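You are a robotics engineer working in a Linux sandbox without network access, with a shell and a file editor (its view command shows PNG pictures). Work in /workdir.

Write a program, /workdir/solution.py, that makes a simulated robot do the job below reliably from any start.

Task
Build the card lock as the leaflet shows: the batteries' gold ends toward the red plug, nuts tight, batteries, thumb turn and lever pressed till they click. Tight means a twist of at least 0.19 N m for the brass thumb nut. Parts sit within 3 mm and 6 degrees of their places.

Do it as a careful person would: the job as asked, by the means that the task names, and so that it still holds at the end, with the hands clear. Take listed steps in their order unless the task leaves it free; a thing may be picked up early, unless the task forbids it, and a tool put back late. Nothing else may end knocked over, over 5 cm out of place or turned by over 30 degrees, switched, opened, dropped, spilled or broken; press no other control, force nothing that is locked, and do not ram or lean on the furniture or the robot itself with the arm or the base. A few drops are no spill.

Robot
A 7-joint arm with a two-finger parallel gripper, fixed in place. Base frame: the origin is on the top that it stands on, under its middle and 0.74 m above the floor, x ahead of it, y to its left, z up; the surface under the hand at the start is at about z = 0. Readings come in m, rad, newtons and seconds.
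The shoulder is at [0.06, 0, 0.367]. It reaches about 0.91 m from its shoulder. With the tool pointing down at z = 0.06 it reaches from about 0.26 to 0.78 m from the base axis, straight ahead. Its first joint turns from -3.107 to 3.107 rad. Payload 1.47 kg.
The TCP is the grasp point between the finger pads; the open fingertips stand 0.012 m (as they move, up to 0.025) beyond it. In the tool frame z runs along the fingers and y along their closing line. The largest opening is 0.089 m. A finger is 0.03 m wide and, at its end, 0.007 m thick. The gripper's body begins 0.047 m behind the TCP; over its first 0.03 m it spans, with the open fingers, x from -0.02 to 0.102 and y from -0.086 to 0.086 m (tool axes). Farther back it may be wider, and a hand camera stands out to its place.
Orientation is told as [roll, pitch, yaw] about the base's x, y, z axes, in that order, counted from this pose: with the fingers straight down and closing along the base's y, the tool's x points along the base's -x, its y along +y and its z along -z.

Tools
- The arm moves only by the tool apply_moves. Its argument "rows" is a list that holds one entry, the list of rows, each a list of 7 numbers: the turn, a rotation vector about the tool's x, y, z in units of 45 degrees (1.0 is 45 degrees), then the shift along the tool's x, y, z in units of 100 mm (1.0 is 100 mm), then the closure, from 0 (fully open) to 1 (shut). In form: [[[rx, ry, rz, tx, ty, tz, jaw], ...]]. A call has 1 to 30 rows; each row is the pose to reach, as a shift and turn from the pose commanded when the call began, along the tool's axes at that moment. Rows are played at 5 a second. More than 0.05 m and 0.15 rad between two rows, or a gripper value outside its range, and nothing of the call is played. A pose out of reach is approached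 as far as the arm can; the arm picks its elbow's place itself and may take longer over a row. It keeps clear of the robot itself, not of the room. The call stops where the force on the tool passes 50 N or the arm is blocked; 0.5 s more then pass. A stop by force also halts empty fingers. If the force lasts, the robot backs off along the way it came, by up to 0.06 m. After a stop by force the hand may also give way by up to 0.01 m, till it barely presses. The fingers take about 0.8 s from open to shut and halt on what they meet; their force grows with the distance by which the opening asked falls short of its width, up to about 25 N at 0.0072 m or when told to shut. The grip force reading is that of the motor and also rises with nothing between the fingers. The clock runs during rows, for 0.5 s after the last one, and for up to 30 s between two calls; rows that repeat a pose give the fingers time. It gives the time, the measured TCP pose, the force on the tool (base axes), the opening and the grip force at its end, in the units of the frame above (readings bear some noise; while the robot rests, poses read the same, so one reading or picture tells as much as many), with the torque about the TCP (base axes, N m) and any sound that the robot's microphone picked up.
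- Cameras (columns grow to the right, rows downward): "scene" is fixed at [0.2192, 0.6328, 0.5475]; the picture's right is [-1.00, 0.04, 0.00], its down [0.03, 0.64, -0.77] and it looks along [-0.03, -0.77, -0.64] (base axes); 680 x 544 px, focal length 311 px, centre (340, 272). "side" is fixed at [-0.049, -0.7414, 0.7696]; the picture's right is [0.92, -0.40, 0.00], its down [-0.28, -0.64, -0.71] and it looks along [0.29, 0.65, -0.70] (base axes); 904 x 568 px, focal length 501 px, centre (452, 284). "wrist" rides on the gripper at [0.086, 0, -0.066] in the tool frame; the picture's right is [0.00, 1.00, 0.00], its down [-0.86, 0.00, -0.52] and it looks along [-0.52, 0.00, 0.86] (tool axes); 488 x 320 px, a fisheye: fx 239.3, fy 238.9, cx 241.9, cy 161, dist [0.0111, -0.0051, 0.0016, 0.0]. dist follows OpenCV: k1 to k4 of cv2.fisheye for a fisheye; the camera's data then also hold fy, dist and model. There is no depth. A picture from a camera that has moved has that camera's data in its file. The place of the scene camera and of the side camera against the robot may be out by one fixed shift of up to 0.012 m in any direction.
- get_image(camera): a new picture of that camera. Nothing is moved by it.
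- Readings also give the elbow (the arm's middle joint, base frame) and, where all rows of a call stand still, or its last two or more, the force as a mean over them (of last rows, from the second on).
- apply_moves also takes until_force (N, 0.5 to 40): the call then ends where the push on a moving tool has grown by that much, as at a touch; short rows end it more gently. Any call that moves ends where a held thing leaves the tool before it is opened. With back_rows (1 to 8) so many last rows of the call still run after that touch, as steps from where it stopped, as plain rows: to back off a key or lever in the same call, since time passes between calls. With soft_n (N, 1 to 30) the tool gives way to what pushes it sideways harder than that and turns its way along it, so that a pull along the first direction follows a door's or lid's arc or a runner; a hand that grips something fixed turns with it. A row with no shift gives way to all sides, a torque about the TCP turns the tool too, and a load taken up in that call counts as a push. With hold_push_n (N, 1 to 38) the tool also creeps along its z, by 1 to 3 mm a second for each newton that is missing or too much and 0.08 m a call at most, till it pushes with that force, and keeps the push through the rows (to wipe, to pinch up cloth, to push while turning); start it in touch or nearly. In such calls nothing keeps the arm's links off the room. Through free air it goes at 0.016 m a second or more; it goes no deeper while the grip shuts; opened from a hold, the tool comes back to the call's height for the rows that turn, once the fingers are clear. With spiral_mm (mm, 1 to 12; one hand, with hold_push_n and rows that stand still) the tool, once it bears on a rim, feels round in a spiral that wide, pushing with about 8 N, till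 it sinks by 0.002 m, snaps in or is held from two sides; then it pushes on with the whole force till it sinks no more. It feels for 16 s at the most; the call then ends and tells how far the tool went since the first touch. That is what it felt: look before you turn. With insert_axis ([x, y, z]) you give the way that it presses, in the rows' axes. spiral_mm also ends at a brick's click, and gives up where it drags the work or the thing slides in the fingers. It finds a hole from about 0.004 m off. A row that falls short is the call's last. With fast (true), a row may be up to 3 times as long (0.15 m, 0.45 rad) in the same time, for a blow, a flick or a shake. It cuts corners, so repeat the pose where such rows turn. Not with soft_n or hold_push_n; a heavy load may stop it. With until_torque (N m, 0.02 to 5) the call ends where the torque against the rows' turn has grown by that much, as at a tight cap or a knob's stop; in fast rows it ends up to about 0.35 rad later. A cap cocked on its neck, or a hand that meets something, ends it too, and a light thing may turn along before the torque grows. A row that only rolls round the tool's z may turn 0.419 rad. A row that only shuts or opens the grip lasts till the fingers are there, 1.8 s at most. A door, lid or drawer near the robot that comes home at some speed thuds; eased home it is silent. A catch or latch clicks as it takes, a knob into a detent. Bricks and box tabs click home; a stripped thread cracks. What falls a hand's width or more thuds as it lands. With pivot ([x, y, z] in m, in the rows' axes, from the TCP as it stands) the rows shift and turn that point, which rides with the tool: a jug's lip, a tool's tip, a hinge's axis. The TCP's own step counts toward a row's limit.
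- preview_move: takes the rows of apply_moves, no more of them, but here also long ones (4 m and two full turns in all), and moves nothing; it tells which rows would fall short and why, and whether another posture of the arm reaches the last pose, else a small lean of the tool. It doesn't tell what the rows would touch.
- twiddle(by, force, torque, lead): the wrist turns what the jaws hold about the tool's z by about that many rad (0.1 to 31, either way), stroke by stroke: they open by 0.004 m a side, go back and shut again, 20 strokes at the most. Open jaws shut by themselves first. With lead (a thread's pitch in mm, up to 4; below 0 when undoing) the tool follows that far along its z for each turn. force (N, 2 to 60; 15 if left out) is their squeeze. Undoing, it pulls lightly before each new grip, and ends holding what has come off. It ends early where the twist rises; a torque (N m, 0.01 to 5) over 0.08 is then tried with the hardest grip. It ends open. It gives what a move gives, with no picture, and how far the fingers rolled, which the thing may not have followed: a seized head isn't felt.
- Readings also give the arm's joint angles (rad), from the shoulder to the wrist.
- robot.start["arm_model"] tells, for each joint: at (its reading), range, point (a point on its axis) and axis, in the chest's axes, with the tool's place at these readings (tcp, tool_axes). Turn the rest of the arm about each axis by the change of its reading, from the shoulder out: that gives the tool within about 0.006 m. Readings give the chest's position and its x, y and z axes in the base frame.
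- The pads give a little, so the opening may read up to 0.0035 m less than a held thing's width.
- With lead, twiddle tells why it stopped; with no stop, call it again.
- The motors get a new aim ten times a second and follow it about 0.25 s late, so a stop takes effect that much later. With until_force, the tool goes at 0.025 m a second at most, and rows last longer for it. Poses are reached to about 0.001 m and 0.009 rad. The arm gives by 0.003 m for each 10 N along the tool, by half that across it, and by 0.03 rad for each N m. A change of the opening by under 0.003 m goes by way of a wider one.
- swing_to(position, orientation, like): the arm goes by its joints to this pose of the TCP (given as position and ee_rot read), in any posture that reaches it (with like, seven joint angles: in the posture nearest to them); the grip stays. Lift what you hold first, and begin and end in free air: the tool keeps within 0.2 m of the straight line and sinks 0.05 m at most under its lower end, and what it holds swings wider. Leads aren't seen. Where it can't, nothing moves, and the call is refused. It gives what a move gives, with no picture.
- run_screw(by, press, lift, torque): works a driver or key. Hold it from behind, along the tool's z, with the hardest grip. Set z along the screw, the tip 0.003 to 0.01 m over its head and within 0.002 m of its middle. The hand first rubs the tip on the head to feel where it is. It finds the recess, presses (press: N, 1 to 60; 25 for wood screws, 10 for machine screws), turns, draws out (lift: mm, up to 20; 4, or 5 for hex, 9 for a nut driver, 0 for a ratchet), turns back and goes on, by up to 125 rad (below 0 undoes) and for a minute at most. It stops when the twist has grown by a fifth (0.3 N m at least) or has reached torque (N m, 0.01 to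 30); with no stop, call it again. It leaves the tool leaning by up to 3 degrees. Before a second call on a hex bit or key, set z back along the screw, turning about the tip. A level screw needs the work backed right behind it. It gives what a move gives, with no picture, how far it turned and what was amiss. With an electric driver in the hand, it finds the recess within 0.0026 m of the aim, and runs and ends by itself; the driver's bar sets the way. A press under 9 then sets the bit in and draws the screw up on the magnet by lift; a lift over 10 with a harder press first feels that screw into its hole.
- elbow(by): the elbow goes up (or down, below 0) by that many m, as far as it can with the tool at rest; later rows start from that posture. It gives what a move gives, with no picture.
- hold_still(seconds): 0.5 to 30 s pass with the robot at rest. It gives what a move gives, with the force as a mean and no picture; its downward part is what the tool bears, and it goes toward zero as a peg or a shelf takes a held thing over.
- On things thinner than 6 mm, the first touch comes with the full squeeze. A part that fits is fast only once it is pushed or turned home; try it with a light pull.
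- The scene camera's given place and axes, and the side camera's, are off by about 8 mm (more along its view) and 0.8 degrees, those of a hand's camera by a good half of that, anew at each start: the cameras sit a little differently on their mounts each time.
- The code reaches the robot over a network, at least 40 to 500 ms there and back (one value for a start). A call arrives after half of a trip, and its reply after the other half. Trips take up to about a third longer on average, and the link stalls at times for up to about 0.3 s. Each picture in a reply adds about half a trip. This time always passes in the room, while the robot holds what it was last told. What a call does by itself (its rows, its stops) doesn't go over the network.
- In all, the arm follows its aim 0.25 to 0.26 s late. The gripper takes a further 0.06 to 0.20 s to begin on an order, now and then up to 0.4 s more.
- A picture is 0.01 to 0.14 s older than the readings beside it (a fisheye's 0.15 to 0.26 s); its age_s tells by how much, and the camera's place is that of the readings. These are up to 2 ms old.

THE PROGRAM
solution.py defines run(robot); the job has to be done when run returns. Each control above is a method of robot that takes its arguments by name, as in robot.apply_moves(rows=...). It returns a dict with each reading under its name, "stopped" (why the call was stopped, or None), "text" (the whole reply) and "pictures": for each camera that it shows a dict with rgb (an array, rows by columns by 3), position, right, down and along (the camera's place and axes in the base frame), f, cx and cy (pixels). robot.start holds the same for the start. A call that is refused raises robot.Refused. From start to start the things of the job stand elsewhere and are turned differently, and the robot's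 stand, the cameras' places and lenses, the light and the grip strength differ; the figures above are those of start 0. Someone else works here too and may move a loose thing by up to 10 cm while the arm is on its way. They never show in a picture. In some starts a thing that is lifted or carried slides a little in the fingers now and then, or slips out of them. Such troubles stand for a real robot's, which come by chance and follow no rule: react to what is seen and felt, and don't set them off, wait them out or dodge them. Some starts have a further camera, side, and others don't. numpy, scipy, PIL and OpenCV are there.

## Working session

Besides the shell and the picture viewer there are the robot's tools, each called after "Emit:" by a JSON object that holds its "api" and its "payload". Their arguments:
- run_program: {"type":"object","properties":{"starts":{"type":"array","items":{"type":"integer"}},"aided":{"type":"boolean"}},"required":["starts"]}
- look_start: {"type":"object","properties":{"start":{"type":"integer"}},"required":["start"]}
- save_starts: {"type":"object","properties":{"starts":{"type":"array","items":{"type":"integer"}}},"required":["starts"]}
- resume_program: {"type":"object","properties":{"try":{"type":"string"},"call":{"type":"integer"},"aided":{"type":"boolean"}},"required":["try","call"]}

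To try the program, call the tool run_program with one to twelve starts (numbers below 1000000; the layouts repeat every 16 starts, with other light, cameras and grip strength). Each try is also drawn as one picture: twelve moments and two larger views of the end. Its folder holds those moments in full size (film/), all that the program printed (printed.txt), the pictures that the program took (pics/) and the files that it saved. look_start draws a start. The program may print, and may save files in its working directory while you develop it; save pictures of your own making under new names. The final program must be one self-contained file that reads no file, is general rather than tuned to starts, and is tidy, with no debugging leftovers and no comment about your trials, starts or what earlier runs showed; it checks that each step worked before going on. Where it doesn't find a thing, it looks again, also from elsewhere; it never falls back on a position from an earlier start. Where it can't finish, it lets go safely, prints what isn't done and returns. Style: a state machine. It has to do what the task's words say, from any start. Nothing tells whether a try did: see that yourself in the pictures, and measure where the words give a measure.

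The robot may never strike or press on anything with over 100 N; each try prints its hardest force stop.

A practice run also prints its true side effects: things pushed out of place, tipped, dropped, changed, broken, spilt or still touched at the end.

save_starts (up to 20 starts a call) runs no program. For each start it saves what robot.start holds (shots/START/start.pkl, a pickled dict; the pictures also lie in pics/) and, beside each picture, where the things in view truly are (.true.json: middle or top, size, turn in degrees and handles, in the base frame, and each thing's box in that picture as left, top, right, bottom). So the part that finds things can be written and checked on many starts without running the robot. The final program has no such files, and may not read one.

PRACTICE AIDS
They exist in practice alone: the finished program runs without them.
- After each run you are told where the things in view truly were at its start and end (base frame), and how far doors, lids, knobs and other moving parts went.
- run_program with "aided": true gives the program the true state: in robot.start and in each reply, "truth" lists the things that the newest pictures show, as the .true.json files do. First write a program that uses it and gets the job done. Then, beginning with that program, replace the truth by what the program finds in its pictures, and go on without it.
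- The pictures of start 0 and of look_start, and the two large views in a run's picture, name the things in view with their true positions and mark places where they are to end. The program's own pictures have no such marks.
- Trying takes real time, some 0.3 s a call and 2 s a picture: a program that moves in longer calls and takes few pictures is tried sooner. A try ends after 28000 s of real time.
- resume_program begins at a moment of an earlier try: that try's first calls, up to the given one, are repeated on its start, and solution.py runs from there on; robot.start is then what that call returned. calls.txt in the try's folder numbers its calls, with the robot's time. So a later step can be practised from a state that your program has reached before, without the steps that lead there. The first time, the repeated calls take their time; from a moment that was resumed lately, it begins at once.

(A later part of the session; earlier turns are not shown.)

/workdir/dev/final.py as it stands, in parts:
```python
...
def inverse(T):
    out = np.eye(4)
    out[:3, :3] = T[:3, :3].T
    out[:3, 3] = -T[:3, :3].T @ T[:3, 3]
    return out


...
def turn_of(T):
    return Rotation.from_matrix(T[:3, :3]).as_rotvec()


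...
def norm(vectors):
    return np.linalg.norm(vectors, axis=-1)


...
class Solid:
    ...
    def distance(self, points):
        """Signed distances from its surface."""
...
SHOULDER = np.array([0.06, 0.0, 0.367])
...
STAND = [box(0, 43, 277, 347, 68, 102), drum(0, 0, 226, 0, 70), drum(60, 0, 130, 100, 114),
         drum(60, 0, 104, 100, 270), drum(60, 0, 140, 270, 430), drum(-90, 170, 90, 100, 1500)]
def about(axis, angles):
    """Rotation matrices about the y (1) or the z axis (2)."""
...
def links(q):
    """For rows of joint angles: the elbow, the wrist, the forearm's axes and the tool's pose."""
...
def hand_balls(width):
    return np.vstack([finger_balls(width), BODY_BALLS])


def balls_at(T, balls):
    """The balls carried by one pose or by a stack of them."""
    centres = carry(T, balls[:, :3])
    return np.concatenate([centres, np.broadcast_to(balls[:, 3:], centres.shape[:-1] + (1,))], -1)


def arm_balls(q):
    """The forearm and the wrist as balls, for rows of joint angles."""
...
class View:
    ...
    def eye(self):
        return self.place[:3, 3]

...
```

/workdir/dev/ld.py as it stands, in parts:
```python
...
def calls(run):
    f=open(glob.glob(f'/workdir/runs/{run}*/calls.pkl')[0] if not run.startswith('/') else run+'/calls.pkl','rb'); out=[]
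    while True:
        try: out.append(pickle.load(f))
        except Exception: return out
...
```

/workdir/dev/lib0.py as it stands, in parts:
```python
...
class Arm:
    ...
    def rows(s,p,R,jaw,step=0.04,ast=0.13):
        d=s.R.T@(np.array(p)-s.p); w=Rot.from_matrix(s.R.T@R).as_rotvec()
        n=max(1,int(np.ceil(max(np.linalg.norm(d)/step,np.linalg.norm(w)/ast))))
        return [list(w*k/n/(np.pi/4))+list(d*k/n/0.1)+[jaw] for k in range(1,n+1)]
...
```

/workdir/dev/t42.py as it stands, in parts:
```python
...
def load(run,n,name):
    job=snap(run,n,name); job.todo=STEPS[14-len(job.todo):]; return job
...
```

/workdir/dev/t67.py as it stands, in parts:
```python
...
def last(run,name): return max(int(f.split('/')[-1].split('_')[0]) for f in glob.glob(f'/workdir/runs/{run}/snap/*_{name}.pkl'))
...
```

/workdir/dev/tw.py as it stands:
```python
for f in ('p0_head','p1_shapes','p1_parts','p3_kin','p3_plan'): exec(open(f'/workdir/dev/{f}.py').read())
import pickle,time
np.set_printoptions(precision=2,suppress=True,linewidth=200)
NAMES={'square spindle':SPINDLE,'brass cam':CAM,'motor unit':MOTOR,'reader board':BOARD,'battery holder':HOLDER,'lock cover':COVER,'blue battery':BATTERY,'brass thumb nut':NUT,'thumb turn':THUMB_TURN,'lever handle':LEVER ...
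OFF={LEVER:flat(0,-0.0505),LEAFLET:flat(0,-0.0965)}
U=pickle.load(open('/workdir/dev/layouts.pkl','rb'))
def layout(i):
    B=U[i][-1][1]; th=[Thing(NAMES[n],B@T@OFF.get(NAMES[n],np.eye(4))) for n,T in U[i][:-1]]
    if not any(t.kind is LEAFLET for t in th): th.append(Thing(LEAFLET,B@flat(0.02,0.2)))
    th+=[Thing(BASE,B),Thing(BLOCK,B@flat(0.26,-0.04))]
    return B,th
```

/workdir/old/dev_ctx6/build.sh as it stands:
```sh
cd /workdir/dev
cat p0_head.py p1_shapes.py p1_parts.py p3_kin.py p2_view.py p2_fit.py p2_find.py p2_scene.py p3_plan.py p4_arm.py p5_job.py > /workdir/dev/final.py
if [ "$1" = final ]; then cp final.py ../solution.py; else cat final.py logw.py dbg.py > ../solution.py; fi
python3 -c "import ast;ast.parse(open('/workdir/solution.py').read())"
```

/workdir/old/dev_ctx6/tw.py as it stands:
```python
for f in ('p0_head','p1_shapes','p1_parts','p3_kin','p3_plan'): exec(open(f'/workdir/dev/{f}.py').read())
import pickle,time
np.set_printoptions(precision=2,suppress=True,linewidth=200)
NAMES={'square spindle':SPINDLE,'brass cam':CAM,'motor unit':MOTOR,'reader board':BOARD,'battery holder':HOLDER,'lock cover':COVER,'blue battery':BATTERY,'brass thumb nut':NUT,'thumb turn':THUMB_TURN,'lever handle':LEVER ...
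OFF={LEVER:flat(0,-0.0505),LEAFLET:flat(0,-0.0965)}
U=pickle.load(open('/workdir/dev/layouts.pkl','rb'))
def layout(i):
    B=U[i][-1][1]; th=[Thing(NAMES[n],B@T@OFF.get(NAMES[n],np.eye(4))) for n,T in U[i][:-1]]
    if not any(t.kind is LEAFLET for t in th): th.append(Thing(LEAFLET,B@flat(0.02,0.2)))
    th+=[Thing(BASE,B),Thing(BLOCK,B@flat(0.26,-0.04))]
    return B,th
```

```bash
cd /workdir/dev; cat > t96.py <<'E'
import pickle,glob,sys,os
out=[]
for d in sorted(glob.glob('/workdir/runs/0[23][0-9]_start*')):
    if not os.path.exists(d+'/calls.pkl') or int(d.split('/')[-1][:3])<int(sys.argv[1]): continue
    f=open(d+'/calls.pkl','rb'); n=-1; last=None
    while True:
        try: c=pickle.load(f)
        except Exception: break
        if c[0]=='state': continue
        if isinstance(c[2],dict):
            n+=1
            if 'joint angles' in c[2] and c[0]!='get_image':
                r=c[2]; msg=[v for k,v in r.items() if 'out of reach' in k]
                out.append((d.split('/')[-1],n,c[0],c[3] and c[3][0],r['joint angles'],r['grip_width'],msg[0] if msg else '',c[1].get('like'),last and last['joint angles'],r['time']-(last['time'] if last else 0))); last=r
        else: out.append((d.split('/')[-1],n,c[0],c[3] and c[3][0],None,last['grip_width'],'REFUSED '+str(c[2]),c[1].get('like'),last['joint angles'],0))
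pickle.dump(out,open('/workdir/dev/moves.pkl','wb')); print(len(out))
E
timeout 550 python3 t96.py 26; cat > t97.py <<'E'
exec(open('/workdir/dev/tw.py').read())
M=pickle.load(open('/workdir/dev/moves.pkl','rb'))
def near(q,w,k=2):
    q=np.array([q]); H=hand_balls(w); b=np.concatenate([balls_at(links(q)[3],H),arm_balls(q)],1)[0]
    d=np.array([s.distance(b[:,:3])-b[:,3] for s in STAND]+[norm(b[:,:3]-(SHOULDER+0.05*about(2,q[:,0])[0,:,1]))-b[:,3]-0.06]); rows=[]
    for s in d.min(1).argsort()[:k]:
        i=d[s].argmin(); rows.append(f'S{s}:{d[s,i]*1e3:.0f}@{(H[i]*1e3).round().astype(int).tolist() if i<len(H) else "arm%d"%(i-len(H))}')
    return d.min(),' '.join(rows)
if __name__=='__main__':
  for run,n,call,st,q,w,msg,like,q0,dt in M:
    if "robot's body" in msg: T=links(np.array([q]))[3][0]; print(run,n,st,np.round(q,2),round(w*1e3),(T[:3,3]*1e3).round(),near(q,w)[1])
  ok=sorted([(near(q,w),run,n,st,call,np.round(q,2)) for run,n,call,st,q,w,msg,like,q0,dt in M if q is not None and not msg and norm(links(np.array([q]))[3][0][:2,3]-SHOULDER[:2])<0.2],key=lambda r:r[0][0])
  seen=set()
  for (g,s),run,n,st,call,q in ok:
    if (run,n//12) not in seen and len(seen)<22: seen.add((run,n//12)); print('OK',run,n,st,call,q,s)
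E
timeout 200 python3 t97.py
```

```text
20008
026_start73 572 insert [-1.03 -0.03  0.95  2.8  -3.07 -0.36 -1.46] 23 [225.  -7. 120.] S4:13@[0, 46, -145, 38] S6:18@[0, 0, -225, 50]
033_start103 378 approach [-1.9   0.64  1.18  2.93 -1.    0.79 -2.18] 59 [191. -17.  59.] S3:17@[93, 0, -79, 25] S0:18@[4, -55, -40, 16]
033_start114 493 approach [-0.67  0.25  0.56  2.87  2.52 -0.28 -2.63] 64 [162. -57.  74.] S0:5@[-13, -35, 8, 4] S3:17@[-48, 0, -120, 25]
033_start114 518 approach [-0.79  0.24  0.65  2.88  2.5  -0.27 -2.64] 62 [162. -58.  74.] S0:5@[-13, 34, 8, 4] S3:16@[-48, 0, -120, 25]
033_start114 520 recover [-1.48  0.11  1.24  2.84  2.82 -0.44 -3.08] 68 [168. -58. 116.] S6:7@[0, 0, -225, 50] S4:7@[-48, 0, -145, 25]
033_start114 522 recover [-1.48  0.11  1.23  2.84  2.82 -0.44 -3.08] 74 [168. -58. 116.] S6:7@[0, 0, -225, 50] S4:7@[-48, 0, -145, 25]
033_start114 524 recover [-1.48  0.11  1.23  2.84  2.82 -0.44 -3.08] 79 [168. -58. 116.] S6:7@[0, 0, -225, 50] S4:7@[-48, 0, -145, 25]
033_start114 526 finish [-1.48  0.11  1.23  2.84  2.82 -0.44 -3.08] 86 [168. -58. 116.] S6:7@[0, 0, -225, 50] S4:7@[-48, 0, -145, 25]
033_start98 527 approach [-0.82  0.27  0.66  2.88  2.46 -0.27 -2.63] 57 [161. -58.  70.] S0:6@[-13, -32, 9, 4] S3:18@[-48, 0, -120, 25]
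OK 026_start64 346 press apply_moves [ 0.64 -0.78 -1.05  3.12 -1.03  0.79 -0.96] S4:-3@arm3 S3:65@[0, -46, -145, 38]
OK 026_start64 349 record apply_moves [ 0.64 -0.78 -1.05  3.12 -1.03  0.79 -0.96] S4:-3@arm3 S3:60@[6, -79, -65, 9]
OK 033_start111 584 take apply_moves [-0.18  0.93 -0.67  2.41  0.35  1.14  2.56] S0:1@[4, 39, -36, 16] S1:28@[13, 17, 21, 4]
OK 033_start110 50 approach apply_moves [-0.66  0.25  0.02  3.    0.17  0.23 -0.05] S0:3@[-4, 47, -37, 16] S4:35@arm4
OK 033_start97 691 approach apply_moves [-1.09  0.36  0.05  2.82 -2.72  0.04  1.74] S0:5@[0, 20, -70, 20] S4:33@[0, 0, -225, 50]
OK 029_start68 199 approach apply_moves [ 3.07 -0.27 -2.71  3.08 -0.1  -0.07  0.89] S4:5@arm4 S3:25@arm4
OK 033_start103 445 approach apply_moves [ 0.47  0.33 -0.08  2.92 -0.63  0.48  0.07] S0:5@[-6, -53, -43, 9] S1:42@[-6, -53, -43, 9]
OK 033_start114 492 approach apply_moves [-0.67  0.26  0.56  2.87  2.52 -0.28 -2.64] S0:5@[-13, 35, 8, 4] S3:16@[-48, 0, -120, 25]
OK 033_start114 517 approach apply_moves [-0.8   0.25  0.65  2.88  2.5  -0.27 -2.64] S0:5@[-13, 34, 8, 4] S3:16@[-48, 0, -120, 25]
OK 033_start114 514 choose swing_to [-0.92  0.21  0.74  2.86  2.62 -0.32 -2.8 ] S0:6@[-13, 34, 17, 4] S3:18@[-48, 0, -120, 25]
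OK 033_start98 528 recover apply_moves [-0.82  0.27  0.66  2.88  2.46 -0.27 -2.63] S0:6@[-13, -35, 8, 4] S3:19@[-48, 0, -120, 25]
OK 033_start114 489 choose swing_to [-0.78  0.21  0.64  2.85  2.62 -0.33 -2.77] S0:6@[-13, 35, 16, 4] S3:18@[-48, 0, -120, 25]
OK 033_start98 523 choose swing_to [-0.9   0.21  0.66  2.84  2.68 -0.33 -2.92] S0:6@[-13, 32, 18, 4] S4:20@[-48, 0, -145, 25]
OK 033_start97 663 choose swing_to [ 1.1  -0.3  -1.52  3.01  2.   -0.34 -2.39] S0:7@[-13, 22, 12, 4] S4:28@[0, -46, -145, 38]
OK 026_start73 314 record apply_moves [ 1.62  0.24 -2.13  2.85 -2.68 -0.46  0.63] S4:7@[0, -46, -145, 38] S3:22@[6, -79, -65, 9]
OK 026_start73 310 press apply_moves [ 1.62  0.23 -2.12  2.85 -2.68 -0.45  0.64] S4:8@[0, -46, -145, 38] S3:26@[0, -46, -145, 38]
OK 026_start64 544 take apply_moves [-0.14  0.16 -0.53  3.02 -0.2   0.34  2.92] S0:9@[10, -18, -7, 6] S3:35@[93, 0, -79, 25]
OK 033_start97 672 recover apply_moves [ 1.09 -0.17 -1.67  2.89  2.53 -0.29 -3.08] S0:10@[-13, 25, 20, 4] S4:24@[0, -46, -145, 38]
OK 026_start64 537 approach apply_moves [-0.91  0.    0.21  3.   -0.33  0.5   3.02] S0:10@[13, -22, 12, 4] S4:40@arm3
OK 026_start73 297 bring swing_to [ 0.93  0.06 -1.34  2.83 -2.94 -0.31  0.97] S4:10@[0, -46, -145, 38] S3:25@[0, -46, -145, 38]
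OK 033_start110 46 approach apply_moves [-0.65  0.12 -0.02  2.99  0.11  0.36 -0.01] S0:11@[-4, 47, -37, 16] S4:44@arm4
OK 033_start109 677 approach apply_moves [ 0.71  0.21  0.12  2.92  2.23 -0.03 -2.21] S0:12@[-6, -55, -44, 9] S3:39@[-48, 0, -120, 25]
```

```bash
cd /workdir/dev; cat > t98.py <<'E'
__name__='x'; exec(open('/workdir/dev/t97.py').read())
def jac(q):
    q=np.array(q); T=links(np.vstack([q,q+1e-4*np.eye(7)]))[3]
    J=np.array([np.r_[(t[:3,3]-T[0][:3,3]),0.3*turn_of(t@inverse(T[0]))] for t in T[1:]])/1e-4
    return np.linalg.svd(J)[1][-1]
R=[m for m in M if m[6].startswith('REFUSED')]; S=[m for m in M if m[2]=='swing_to' and m[4] is not None]
print(len(R),len(S),set(m[6][:60] for m in R))
dev=np.array([abs(np.array(m[4])-m[7]).max() for m in S]); print('dev',np.percentile(dev,[50,90,99,99.8,100]))
seen=set()
for run,n,call,st,q,w,msg,like,q0,dt in R:
    key=(run,n//15)
    if key in seen: continue
    seen.add(key)
    print(run[:3],run[9:],n,st[:5],np.round(q0,1),np.round(like,1),'|',near(q0,w,1)[1],'|',near(like,w,1)[1],f'sv{jac(q0)*100:.1f},{jac(like)*100:.1f}')
sv=np.array([jac(m[7]) for m in S[::3]]); print('ok sv',np.percentile(sv,[0.2,1,5,20,50])*100)
E
timeout 300 python3 t98.py | cut -c1-190
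```

```text
253 5816 {'REFUSED it found no way there; nothing moved'}
dev [0.02 0.08 0.29 0.68 1.44]
026 64 169 bring [-0.2 -0.3  0.4  2.9  0.4  0.5 -0.9] [-0.7 -0.3  0.7  3.1  0.6  0.3 -0.6] | S4:63@arm3 | S4:9@arm3 sv10.1,6.4
026 64 362 choos [-1.3  0.9  1.9  2.6 -0.5  0.9 -1.2] [-1.2  0.6  1.3  3.  -0.8  0.3 -1.4] | S6:112@arm3 | S6:9@arm3 sv11.9,5.0
026 66 270 set_d [ 0.4  0.2  0.5  2.6  1.9 -0.3 -0.7] [ 0.8  0.1  0.3  2.8  1.  -0.   0.6] | S4:127@arm2 | S4:102@arm2 sv1.4,1.4
026 66 470 bring [ 0.6  0.2 -0.3  2.7 -1.   0.   0.8] [ 0.4  0.2 -0.5  2.7 -1.9 -0.2  0.7] | S4:112@arm2 | S4:116@arm2 sv2.4,0.6
026 67 486 set_d [ 1.2  0.2 -1.   2.8 -2.6 -0.3  2.4] [ 0.9  0.2 -0.6  2.6 -1.6  0.1  1.4] | S4:34@[-48, 0, -145, 25] | S4:128@arm2 sv3.4,2.7
026 67 851 bring [-1.2 -0.3  0.6  2.8  0.6  0.6 -2. ] [-1.2 -0.9  1.3  3.   1.2  0.9 -2.1] | S4:87@arm3 | S6:9@arm3 sv10.0,7.5
026 67 855 bring [-1.4 -0.7  1.2  2.6  0.8  1.  -2.4] [-1.2 -0.9  1.3  3.   1.2  0.9 -2.6] | S5:56@arm0 | S6:9@arm3 sv11.0,7.5
026 70 211 set_d [ 0.2  0.2  0.6  2.6  1.8 -0.3 -1.6] [ 0.9  0.1  0.2  2.7  0.8 -0.  -1.1] | S4:132@arm2 | S5:99@arm0 sv1.4,1.9
026 70 304 bring [-0.6 -0.   0.5  2.7  1.7  0.1 -0.9] [-0.9  0.2  0.8  2.7  2.8 -0.4 -1.3] | S4:119@arm3 | S4:56@[0, 46, -145, 38] sv2.4,3.9
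026 73 290 bring [ 0.5 -0.1 -0.3  2.7 -0.5  0.3  0.1] [ 0.6  0.1 -0.7  2.6 -1.6 -0.1  0.4] | S4:97@arm3 | S4:127@arm2 sv6.4,0.6
026 73 538 bring [-1.4 -0.2  0.7  2.4 -0.7 -0.3  1.8] [-1.8 -1.2  1.4  3.  -1.8 -1.2  2. ] | S5:108@arm0 | S6:8@[0, 0, -225, 50] sv2.4,8.1
026 73 540 bring [-1.4 -0.3  1.   2.8 -2.3 -0.5  2.3] [-1.4 -0.2  1.2  2.8 -2.6 -0.5  2.4] | S6:38@[0, 0, -225, 50] | S6:8@[0, 0, -225, 50] sv4.9,3.1
026 73 555 bring [-1.9 -0.9  1.5  2.6 -2.  -1.   1. ] [-1.4 -0.2  1.1  2.8 -2.7 -0.4 -1.7] | S6:87@[0, -46, -145, 38] | S6:9@[0, 0, -225, 50] sv11.2,2.7
026 73 572 set_d [-1.  -0.   1.   2.8 -3.1 -0.4 -1.5] [-0.7  0.   0.6  2.8 -2.  -0.2 -0.4] | S4:13@[0, 46, -145, 38] | S6:69@[0, 0, -225, 50] sv2.0,0.1
026 73 599 bring [ 1.  -0.3 -0.7  2.7  0.9 -0.2 -1.6] [ 1.7 -0.9 -1.3  3.   1.9 -0.9 -1.7] | S4:104@arm3 | S4:24@[-48, 0, -145, 25] sv2.2,7.6
026 73 601 bring [ 1.3 -0.5 -0.6  2.8  1.  -0.  -1.9] [ 1.6 -0.7 -1.3  2.9  2.1 -0.7 -1.8] | S4:68@arm3 | S4:24@[-48, 0, -145, 25] sv2.9,7.2
026 74 283 bring [ 0.9  0.3 -0.2  2.4 -1.   0.1 -1.8] [ 0.7  0.2 -0.6  2.5 -2.  -0.2 -2. ] | S5:138@arm0 | S4:147@arm0 sv3.5,1.3
026 74 285 bring [ 0.5  0.  -0.2  2.7 -1.1 -0.  -2.7] [ 0.4  0.2 -0.4  2.5 -1.9 -0.3 -2.5] | S4:114@arm2 | S4:147@arm0 sv1.7,2.1
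026 76 619 bring [-2.6  0.2  0.9  2.8  2.6 -0.3 -2.7] [-2.1 -0.   0.5  2.9  1.5  0.1 -2.5] | S0:22@[-13, -15, 13, 4] | S4:74@arm3 sv3.0,2.2
029 65 362 bring [ 0.6  0.3 -0.3  2.4 -1.   0.1 -1.3] [ 0.6  0.2 -0.6  2.4 -1.9 -0.2 -1.7] | S4:141@arm0 | S4:146@arm0 sv3.9,1.2
032 80 665 set_d [0.1 0.2 0.8 2.7 0.2 0.2 2.3] [-0.1  0.4  0.9  2.4  0.3  1.1 -1.2] | S6:109@arm3 | S0:66@[-13, 15, 21, 4] sv4.1,9.7
032 80 728 set_d [ 1.2 -0.  -0.3  3.  -0.5 -0.1  2.1] [ 0.9  0.3 -0.   2.3 -0.1  0.5  2.4] | S4:30@arm3 | S5:121@arm0 sv0.3,10.0
032 83 56 set_d [ 0.9  0.2 -0.9  2.8 -2.7 -0.3  2.3] [ 0.3 -0.  -0.6  2.7 -1.7  0.1  1.6] | S4:41@[-48, 0, -145, 25] | S4:114@arm3 sv3.2,3.3
033 100 246 set_d [ 0.2  0.3  0.8  2.6  1.8 -0.2 -1.1] [ 0.8  0.2  0.5  2.6  0.9  0.1 -0.6] | S6:138@arm3 | S5:100@arm0 sv0.9,3.7
033 101 185 set_d [-1.6 -0.   0.3  2.9  0.8  0.9  0.2] [-2.3  0.7  0.5  2.1  0.2  1.1 -2.5] | S0:33@[4, 30, -36, 16] | S4:133@arm0 sv12.2,12.3
033 103 342 choos [-2.1  0.6  1.7  2.6 -0.5  1.1 -2.4] [-2.1  0.4  1.5  3.  -0.6  0.7 -2.5] | S6:94@[93, 0, -79, 25] | S6:14@arm3 sv8.2,4.2
033 103 345 choos [-2.1  0.6  1.8  2.8 -0.5  1.  -2.2] [-2.1  0.4  1.5  3.  -0.6  0.7 -2.5] | S6:74@arm3 | S6:14@arm3 sv7.8,4.2
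033 103 361 choos [-2.1  0.6  1.6  2.9 -0.4  0.8 -2.7] [-2.1  0.3  1.6  3.  -0.4  0.7 -2.6] | S6:39@arm3 | S6:12@arm3 sv6.8,3.1
033 103 389 choos [-1.8  0.4  1.6  2.3 -0.2  1.3 -2.6] [-2.1  0.2  1.6  3.  -0.2  0.6 -2.7] | S4:147@arm0 | S6:12@arm3 sv5.5,2.2
033 103 390 choos [-1.8  0.3  1.7  2.8 -0.   0.9 -2.7] [-2.1  0.2  1.6  3.  -0.2  0.6 -2.7] | S6:55@arm3 | S6:12@arm3 sv3.9,2.2
033 103 405 choos [-0.5 -0.3  0.3  2.9 -0.1  1.1 -0.7] [-1.3  0.2  1.2  2.7 -0.2  1.2 -1.5] | S3:41@[-13, -33, 18, 4] | S3:28@[13, -33, 18, 4] sv10.9,4.5
033 103 420 choos [-0.1 -0.3  0.1  2.9  0.   0.9 -0. ] [-0.8  0.   1.1  2.9 -0.3  1.1 -1.4] | S4:44@arm3 | S2:17@[13, -32, 18, 4] sv12.6,4.1
033 109 684 bring [-0.4  0.1  1.   2.9  2.6 -0.2 -2.7] [-0.4 -0.1  0.7  2.9  1.6  0.1 -2. ] | S6:29@[0, 0, -225, 50] | S6:56@arm3 sv2.3,2.4
033 114 289 set_d [ 0.1  0.3  0.7  2.5  1.8 -0.2 -1.5] [ 0.5  0.2  0.3  2.5  0.9  0.1 -1.1] | S4:145@arm0 | S4:147@arm0 sv0.9,3.9
033 114 325 bring [ 1.3  0.7 -1.8  2.7  0.9  0.9  0.3] [ 1.5  0.5 -1.7  3.   1.3  0.5  0.1] | S4:116@arm3 | S4:28@arm3 sv9.7,4.3
033 114 330 bring [ 1.5  0.7 -1.9  2.9  1.1  0.7  0.2] [ 1.5  0.5 -1.7  3.   1.3  0.5  0.1] | S4:50@arm3 | S4:28@arm3 sv7.5,4.3
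033 97 126 choos [-1.5  0.5  1.4  2.8  1.4 -0.5  1.5] [-1.7  0.6  1.6  3.   1.3 -0.6  1.7] | S6:71@arm3 | S6:15@arm3 sv3.3,3.7
033 97 697 set_d [-0.4  0.2 -0.6  2.4 -2.  -0.6  2.1] [-0.9  0.2 -0.3  2.6 -1.  -0.2  2. ] | S4:149@arm0 | S4:133@arm2 sv4.7,1.1
033 98 276 set_d [ 0.1  0.3  0.7  2.5  1.7 -0.2 -1.1] [ 0.5  0.3  0.3  2.4  0.9  0.2 -0.6] | S4:142@arm0 | S4:143@arm0 sv0.7,4.7
033 98 355 bring [ 0.1 -0.  -0.4  2.7 -1.2  0.  -0. ] [ 0.2  0.1 -0.7  2.6 -2.  -0.3  0.3] | S4:105@arm3 | S4:130@arm2 sv2.1,1.3
033 98 361 bring [ 0.1 -0.1 -0.6  2.7 -1.9  0.2  0.4] [ 0.3  0.1 -1.   2.8 -2.9 -0.3  0.6] | S4:116@arm3 | S4:38@[0, -46, -145, 38] sv3.4,2.7
033 98 447 bring [ 1.1  0.2 -0.7  2.7 -2.7 -0.3 -2.2] [ 0.5 -0.1 -0.7  2.8 -1.7  0.2 -2.1] | S0:43@[-6, 50, -42, 9] | S4:73@arm3 sv3.7,3.1
033 99 195 set_d [ 1.2  0.3 -0.9  2.7 -2.6 -0.4  2.4] [ 1.1  0.1 -0.6  2.7 -1.7 -0.   2.3] | S4:51@[-48, 0, -145, 25] | S4:109@arm2 sv4.2,1.6
ok sv [ 0.81  1.67  4.05  7.58 11.18]
```

```bash
cd /workdir; wc -l dev/p*.py; cat dev/build.sh
```

```text
    96 dev/p0_head.py
   171 dev/p1_parts.py
   142 dev/p1_shapes.py
   126 dev/p2_find.py
    66 dev/p2_fit.py
   191 dev/p2_scene.py
   129 dev/p2_stray.py
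    89 dev/p2_view.py
   205 dev/p3_kin.py
   183 dev/p3_plan.py
    97 dev/p4_arm.py
   607 dev/p5_job.py
  2102 total
cd /workdir/dev
cat p0_head.py p1_shapes.py p1_parts.py p3_kin.py p2_view.py p2_fit.py p2_find.py p2_scene.py p2_stray.py p3_plan.py p4_arm.py p5_job.py > /workdir/dev/final.py
if [ "$1" = final ]; then cp final.py ../solution.py; else cat final.py logw.py dbg.py $1 > ../solution.py; fi
python3 -c "import ast;ast.parse(open('/workdir/solution.py').read())"
```

```bash
cd /workdir/dev; cat p3_kin.py
```

```text
# ---------------------------------------------------------------- the robot's body

SHOULDER = np.array([0.06, 0.0, 0.367])
UPPER_ARM = np.array([0.0525, 0.0, 0.293])
FOREARM = np.array([-0.0775, 0.0, 0.3425])
WRIST_TO_TCP = np.array([-0.076, 0.0, 0.247])
JOINT_LOW = np.array([-2.9, -1.5, -2.9, 0.6, -2.98, -1.2, -2.95])
JOINT_HIGH = np.array([2.9, 1.9, 2.9, 3.1, 2.98, 2.0, 2.95])
WIDEST = 0.0887
STAND = [box(0, 43, 277, 347, 68, 102), drum(0, 0, 226, 0, 70), drum(60, 0, 130, 100, 114),
         drum(60, 0, 104, 100, 270), drum(60, 0, 140, 270, 430), drum(-90, 170, 90, 100, 1500)]


def about(axis, angles):
    """Rotation matrices about the y (1) or the z axis (2)."""
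    c, s = np.cos(angles), np.sin(angles)
    R = np.zeros(np.shape(angles) + (3, 3))
    i, j = (axis + 1) % 3, (axis + 2) % 3
    R[..., axis, axis], R[..., i, i], R[..., j, j], R[..., j, i], R[..., i, j] = 1, c, c, s, -s
    return R


def links(q):
    """For rows of joint angles: the elbow, the wrist, the forearm's axes and the tool's pose."""
    upper = about(2, q[:, 0]) @ about(1, q[:, 1]) @ about(2, q[:, 2])
    fore = upper @ about(1, q[:, 3])
    hand = fore @ about(2, q[:, 4]) @ about(1, q[:, 5])
    elbow = SHOULDER + upper @ UPPER_ARM
    wrist = elbow + fore @ FOREARM
    T = np.tile(np.eye(4), (len(q), 1, 1))
    T[:, :3, :3], T[:, :3, 3] = hand @ about(2, q[:, 6] + PI), wrist + hand @ WRIST_TO_TCP
    return elbow, wrist, fore, T


def postures(T):
    """The joint angles that give this tool pose, one row for each of many places of the elbow."""
    def axes(a, b):
        return np.stack([a, b, np.cross(a, b)], -1)

    q7 = np.tile(np.linspace(JOINT_LOW[6], JOINT_HIGH[6], 170), 2)
    side = np.repeat([1.0, -1.0], len(q7) // 2)
    hand = T[:3, :3] @ about(2, -q7 - PI)
    reach = T[:3, 3] - hand @ WRIST_TO_TCP - SHOULDER
    bend = (norm(reach) ** 2 - UPPER_ARM @ UPPER_ARM - FOREARM @ FOREARM) / (2 * norm(UPPER_ARM) * norm(FOREARM))
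    q4 = np.arccos(bend.clip(-1, 1)) + np.arctan2(*UPPER_ARM[::2]) - np.arctan2(*FOREARM[::2])
    own_line, own_forearm = unit(UPPER_ARM + about(1, q4) @ FOREARM), about(1, q4)[:, :, 2]
    along = (own_line * own_forearm).sum(1)
    own_aside = own_forearm - along[:, None] * own_line
    line, hinge = unit(reach), hand[:, :, 1]
    slant = (line * hinge).sum(1)
    square = hinge - slant[:, None] * line
    swivel = -along * slant / (norm(own_aside) * norm(square) + 1e-12)
    aside = (swivel[:, None] * unit(square)
             + (side * np.sqrt(1 - swivel.clip(-1, 1) ** 2))[:, None] * np.cross(line, unit(square)))
    upper = axes(line, aside) @ axes(own_line, unit(own_aside)).transpose(0, 2, 1)
    wrist = (upper @ about(1, q4)).transpose(0, 2, 1) @ hand
    q = np.stack([np.arctan2(upper[:, 1, 2], upper[:, 0, 2]), np.arccos(upper[:, 2, 2].clip(-1, 1)),
                  np.arctan2(upper[:, 2, 1], -upper[:, 2, 0]), q4, np.arctan2(-wrist[:, 0, 1], wrist[:, 1, 1]),
                  np.arctan2(-wrist[:, 2, 0], wrist[:, 2, 2]), q7], 1)[(abs(bend) < 1) & (abs(swivel) < 1)]
    mirrored = q.copy()
    mirrored[:, [0, 2]], mirrored[:, 1] = wrap(q[:, [0, 2]] + PI), -q[:, 1]
    q = np.vstack([q, mirrored])
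    return q[((q >= JOINT_LOW) & (q <= JOINT_HIGH)).all(1)]


def strain(q):
    """How far postures are from the plain one, with the elbow up and the joints clear of their ends."""
    room = np.minimum(q - JOINT_LOW, JOINT_HIGH - q)
    return 0.6 * abs(q[:, 2]) + 0.4 * abs(q[:, 4]) + (1 - room / [.3, .3, .3, .1, .3, .3, .4]).clip(0).sum(1) * 0.5


def fingertip(width):
    """How far the fingertips stand beyond the TCP at this opening."""
    return np.sqrt(0.055 ** 2 - (width / 2 - 0.0089) ** 2) - 0.030


def finger_balls(width):
    """The fingers as balls, in the tool's frame."""
    pad, tip = width / 2 / MM, fingertip(width) / MM
    rows = [(x, pad + 3.5, tip - back, 3.5) for x in (-13, -6.5, 0, 6.5, 13) for back in (3.5, 12)]
    rows += [(x, pad + 6, tip - back, 6) for x in (-10, 0, 10) for back in (22, 32)]
    rows += [(x, pad + 10, tip - 46, 10) for x in (-6, 6)] + [(x, pad + 26, tip - 61, 16) for x in (-4, 4)]
    bulge = np.arcsin((pad - 8.9) / 55) + 0.33
    rows += [(0, (pad + 26 + 35) / 2, (tip - 61 - 91) / 2, 20)] + [(x, 35 + 51 * np.sin(bulge), 51 * np.cos(bulge) - 91, 9) for x in (-6, 6)]
    return np.vstack([rows, np.array(rows) * [1, -1, 1, 1]]) * MM


BODY_BALLS = np.array([(0, 20, -70, 20), (0, -20, -70, 20), (0, 18, -107, 36), (0, -18, -107, 36), (0, 0, -140, 45),
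                       (0, 0, -180, 45), (0, 0, -225, 50), (-48, 0, -120, 25), (-48, 0, -145, 25), (93, 0, -79, 25),
                       (65, 0, -108, 15), (0, 46, -145, 38), (0, -46, -145, 38)]) * MM


def hand_balls(width):
    return np.vstack([finger_balls(width), BODY_BALLS])


def balls_at(T, balls):
    """The balls carried by one pose or by a stack of them."""
    centres = carry(T, balls[:, :3])
    return np.concatenate([centres, np.broadcast_to(balls[:, 3:], centres.shape[:-1] + (1,))], -1)


def arm_balls(q):
    """The forearm and the wrist as balls, for rows of joint angles."""
    elbow, wrist, fore, _ = links(q)
    centres = np.stack([elbow, wrist - 0.24 * fore[:, :, 2], wrist - 0.16 * fore[:, :, 2],
                        wrist - 0.08 * fore[:, :, 2], wrist], 1)
    sizes = np.broadcast_to(np.array([0.07, 0.05, 0.05, 0.055, 0.06])[:, None], (len(q), 5, 1))
    return np.concatenate([centres, sizes], -1)


class Space:
    """The postures and the ways that are open to the arm among some solids; the hand and its load are given as balls.
    Shunned postures are those that the robot has refused or failed to work from."""

    TRAVEL = np.array([1, 1.5, 0.7, 1.5, 0.4, 0.5, 0.2])
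    MARGIN = 0.022

    def __init__(self, balls, solids, shunned):
        self.balls, self.solids, self.shunned = balls, solids, np.reshape(shunned, (-1, 7))

    def gaps(self, q):
        """For rows of joint angles: the least gap to the robot's own body, and that to the solids."""
        moving = np.concatenate([balls_at(links(q)[3], self.balls), arm_balls(q)], 1)
        housing = SHOULDER + 0.05 * about(2, q[:, 0])[:, :, 1]
        own = (norm(moving[..., :3] - housing[:, None]) - moving[..., 3]).min(1) - 0.06
        return np.minimum(own, clearance(moving, STAND)), clearance(moving, self.solids)

    def is_shunned(self, q):
        return (abs(q[:, None] - self.shunned).max(-1) < 0.2).any(1)

    def posture(self, T, near=None, pull=3.0, margin=0.002, unlike=()):
        """The easiest clear posture for this pose, drawn toward a given one and unlike some others, and its cost."""
        q = postures(T)
        q = q[~self.is_shunned(q) & (abs(q[:, None] - np.reshape(unlike, (-1, 7))).max(-1) > 0.5).all(1)]
        costs = strain(q) + (0 if near is None else pull * norm(q - near))
        order = np.argsort(costs)
        for batch in (order[:6], order[6::3]):
            if len(batch):
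                own, _ = Space(self.balls, [], []).gaps(q[batch])
                good = (own > margin) & (clearance(arm_balls(q[batch]), self.solids) > 0.015)
                if good.any():
                    return q[batch[good.argmax()]], costs[batch[good.argmax()]]
        return None, np.inf

    def is_clear(self, a, b):
        """Whether the straight way in joint space keeps clear; close to its ends it may be as tight as they are."""
        count = int(norm((b - a) * [1, 1, 0.7, 0.8, 0.4, 0.5, 0.3]) / 0.03) + 3
        q = a + np.linspace(0, 1, count)[:, None] * (b - a)
        if (links(q)[3][:, 2, 2] > -0.35).any() or (self.is_shunned(q) & (abs(q - a).max(1) > 0.3)).any():
            return False
        eased = 0.002 * np.arange(count)
        return all((gap > np.minimum(wanted, np.minimum(gap[0] + eased, gap[-1] + eased[::-1]) - 0.004)).all()
                   for gap, wanted in zip(self.gaps(q), (0.015, self.MARGIN)))

    def stations(self, start, goal):
        """Postures above the two ends and between them, and a few in the open."""
        wishes = []
        for q, T in zip((start, goal), links(np.array([start, goal]))[3]):
            out = (T[:3, 3] - SHOULDER) * [1, 1, 0]
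            wishes += [(shifted(T, rise * UP + out * (radius / norm(out) - 1)), q) for rise in (0, 0.04, 0.09, 0.16, 0.26)
                       for radius in {norm(out), np.clip(norm(out), 0.25, 0.55), 0.33}]
        for q in (start + share * (goal - start) for share in (0.25, 0.5, 0.75)):
            T = links(q[None])[3][0]
            wishes += [(shifted(T, (height - T[2, 3]) * UP), q) for height in (0.16, 0.25, 0.35)]
        for azimuth, height, roll in itertools.product((-1.0, 0.0, 1.0), (0.2, 0.33), (-2, 0, 2)):
            wishes.append((flat(0.06, 0, height, azimuth) @ flat(0.33, 0, 0, PI + roll) @ FINGERS_DOWN, None))
        found = [self.posture(T, q, margin=0.02)[0] for T, q in wishes]
        return np.reshape([q for q in found if q is not None], (-1, 7))

    def scatter(self, start, goal, rng):
        """Random postures round the straight way, most of them near its ends."""
        shares = rng.uniform(-0.5, 1.5, (400, 1)).clip(0, 1)
        q = start + shares * (goal - start) + rng.normal(size=(400, 7)) * rng.uniform(0.05, 0.4, (400, 1))
        return q[((q > JOINT_LOW) & (q < JOINT_HIGH)).all(1)]

    def route(self, start, goal):
        """Postures that lead from start to goal on clear straight ways, or None."""
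        if self.is_clear(start, goal):
            return [goal]
        nodes, verdicts, rng = np.array([start, goal]), {}, np.random.default_rng(0)
        for attempt in range(4):
            more = self.scatter(start, goal, rng) if attempt else self.stations(start, goal)
            own, other = self.gaps(more)
            nodes = np.vstack([nodes, more[(own > 0.02) & (other > self.MARGIN) & ~self.is_shunned(more)][:60]])
            lengths = norm((nodes[:, None] - nodes) * self.TRAVEL) + 0.25
            for (i, j), clear in verdicts.items():
                lengths[i, j] = lengths[j, i] = lengths[i, j] if clear else np.inf
            for _ in range(250):
                total, before = dijkstra(lengths, indices=1, return_predecessors=True)
                if not np.isfinite(total[0]):
                    break
                path = [0]
                while path[-1] != 1:
                    path.append(before[path[-1]])
                for i, j in zip(path, path[1:]):
                    verdicts[i, j] = verdicts.get((i, j)) or self.is_clear(nodes[i], nodes[j])
                    if not verdicts[i, j]:
                        lengths[i, j] = lengths[j, i] = np.inf
                        break
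                else:
                    return list(nodes[path[1:]])
        return None
```

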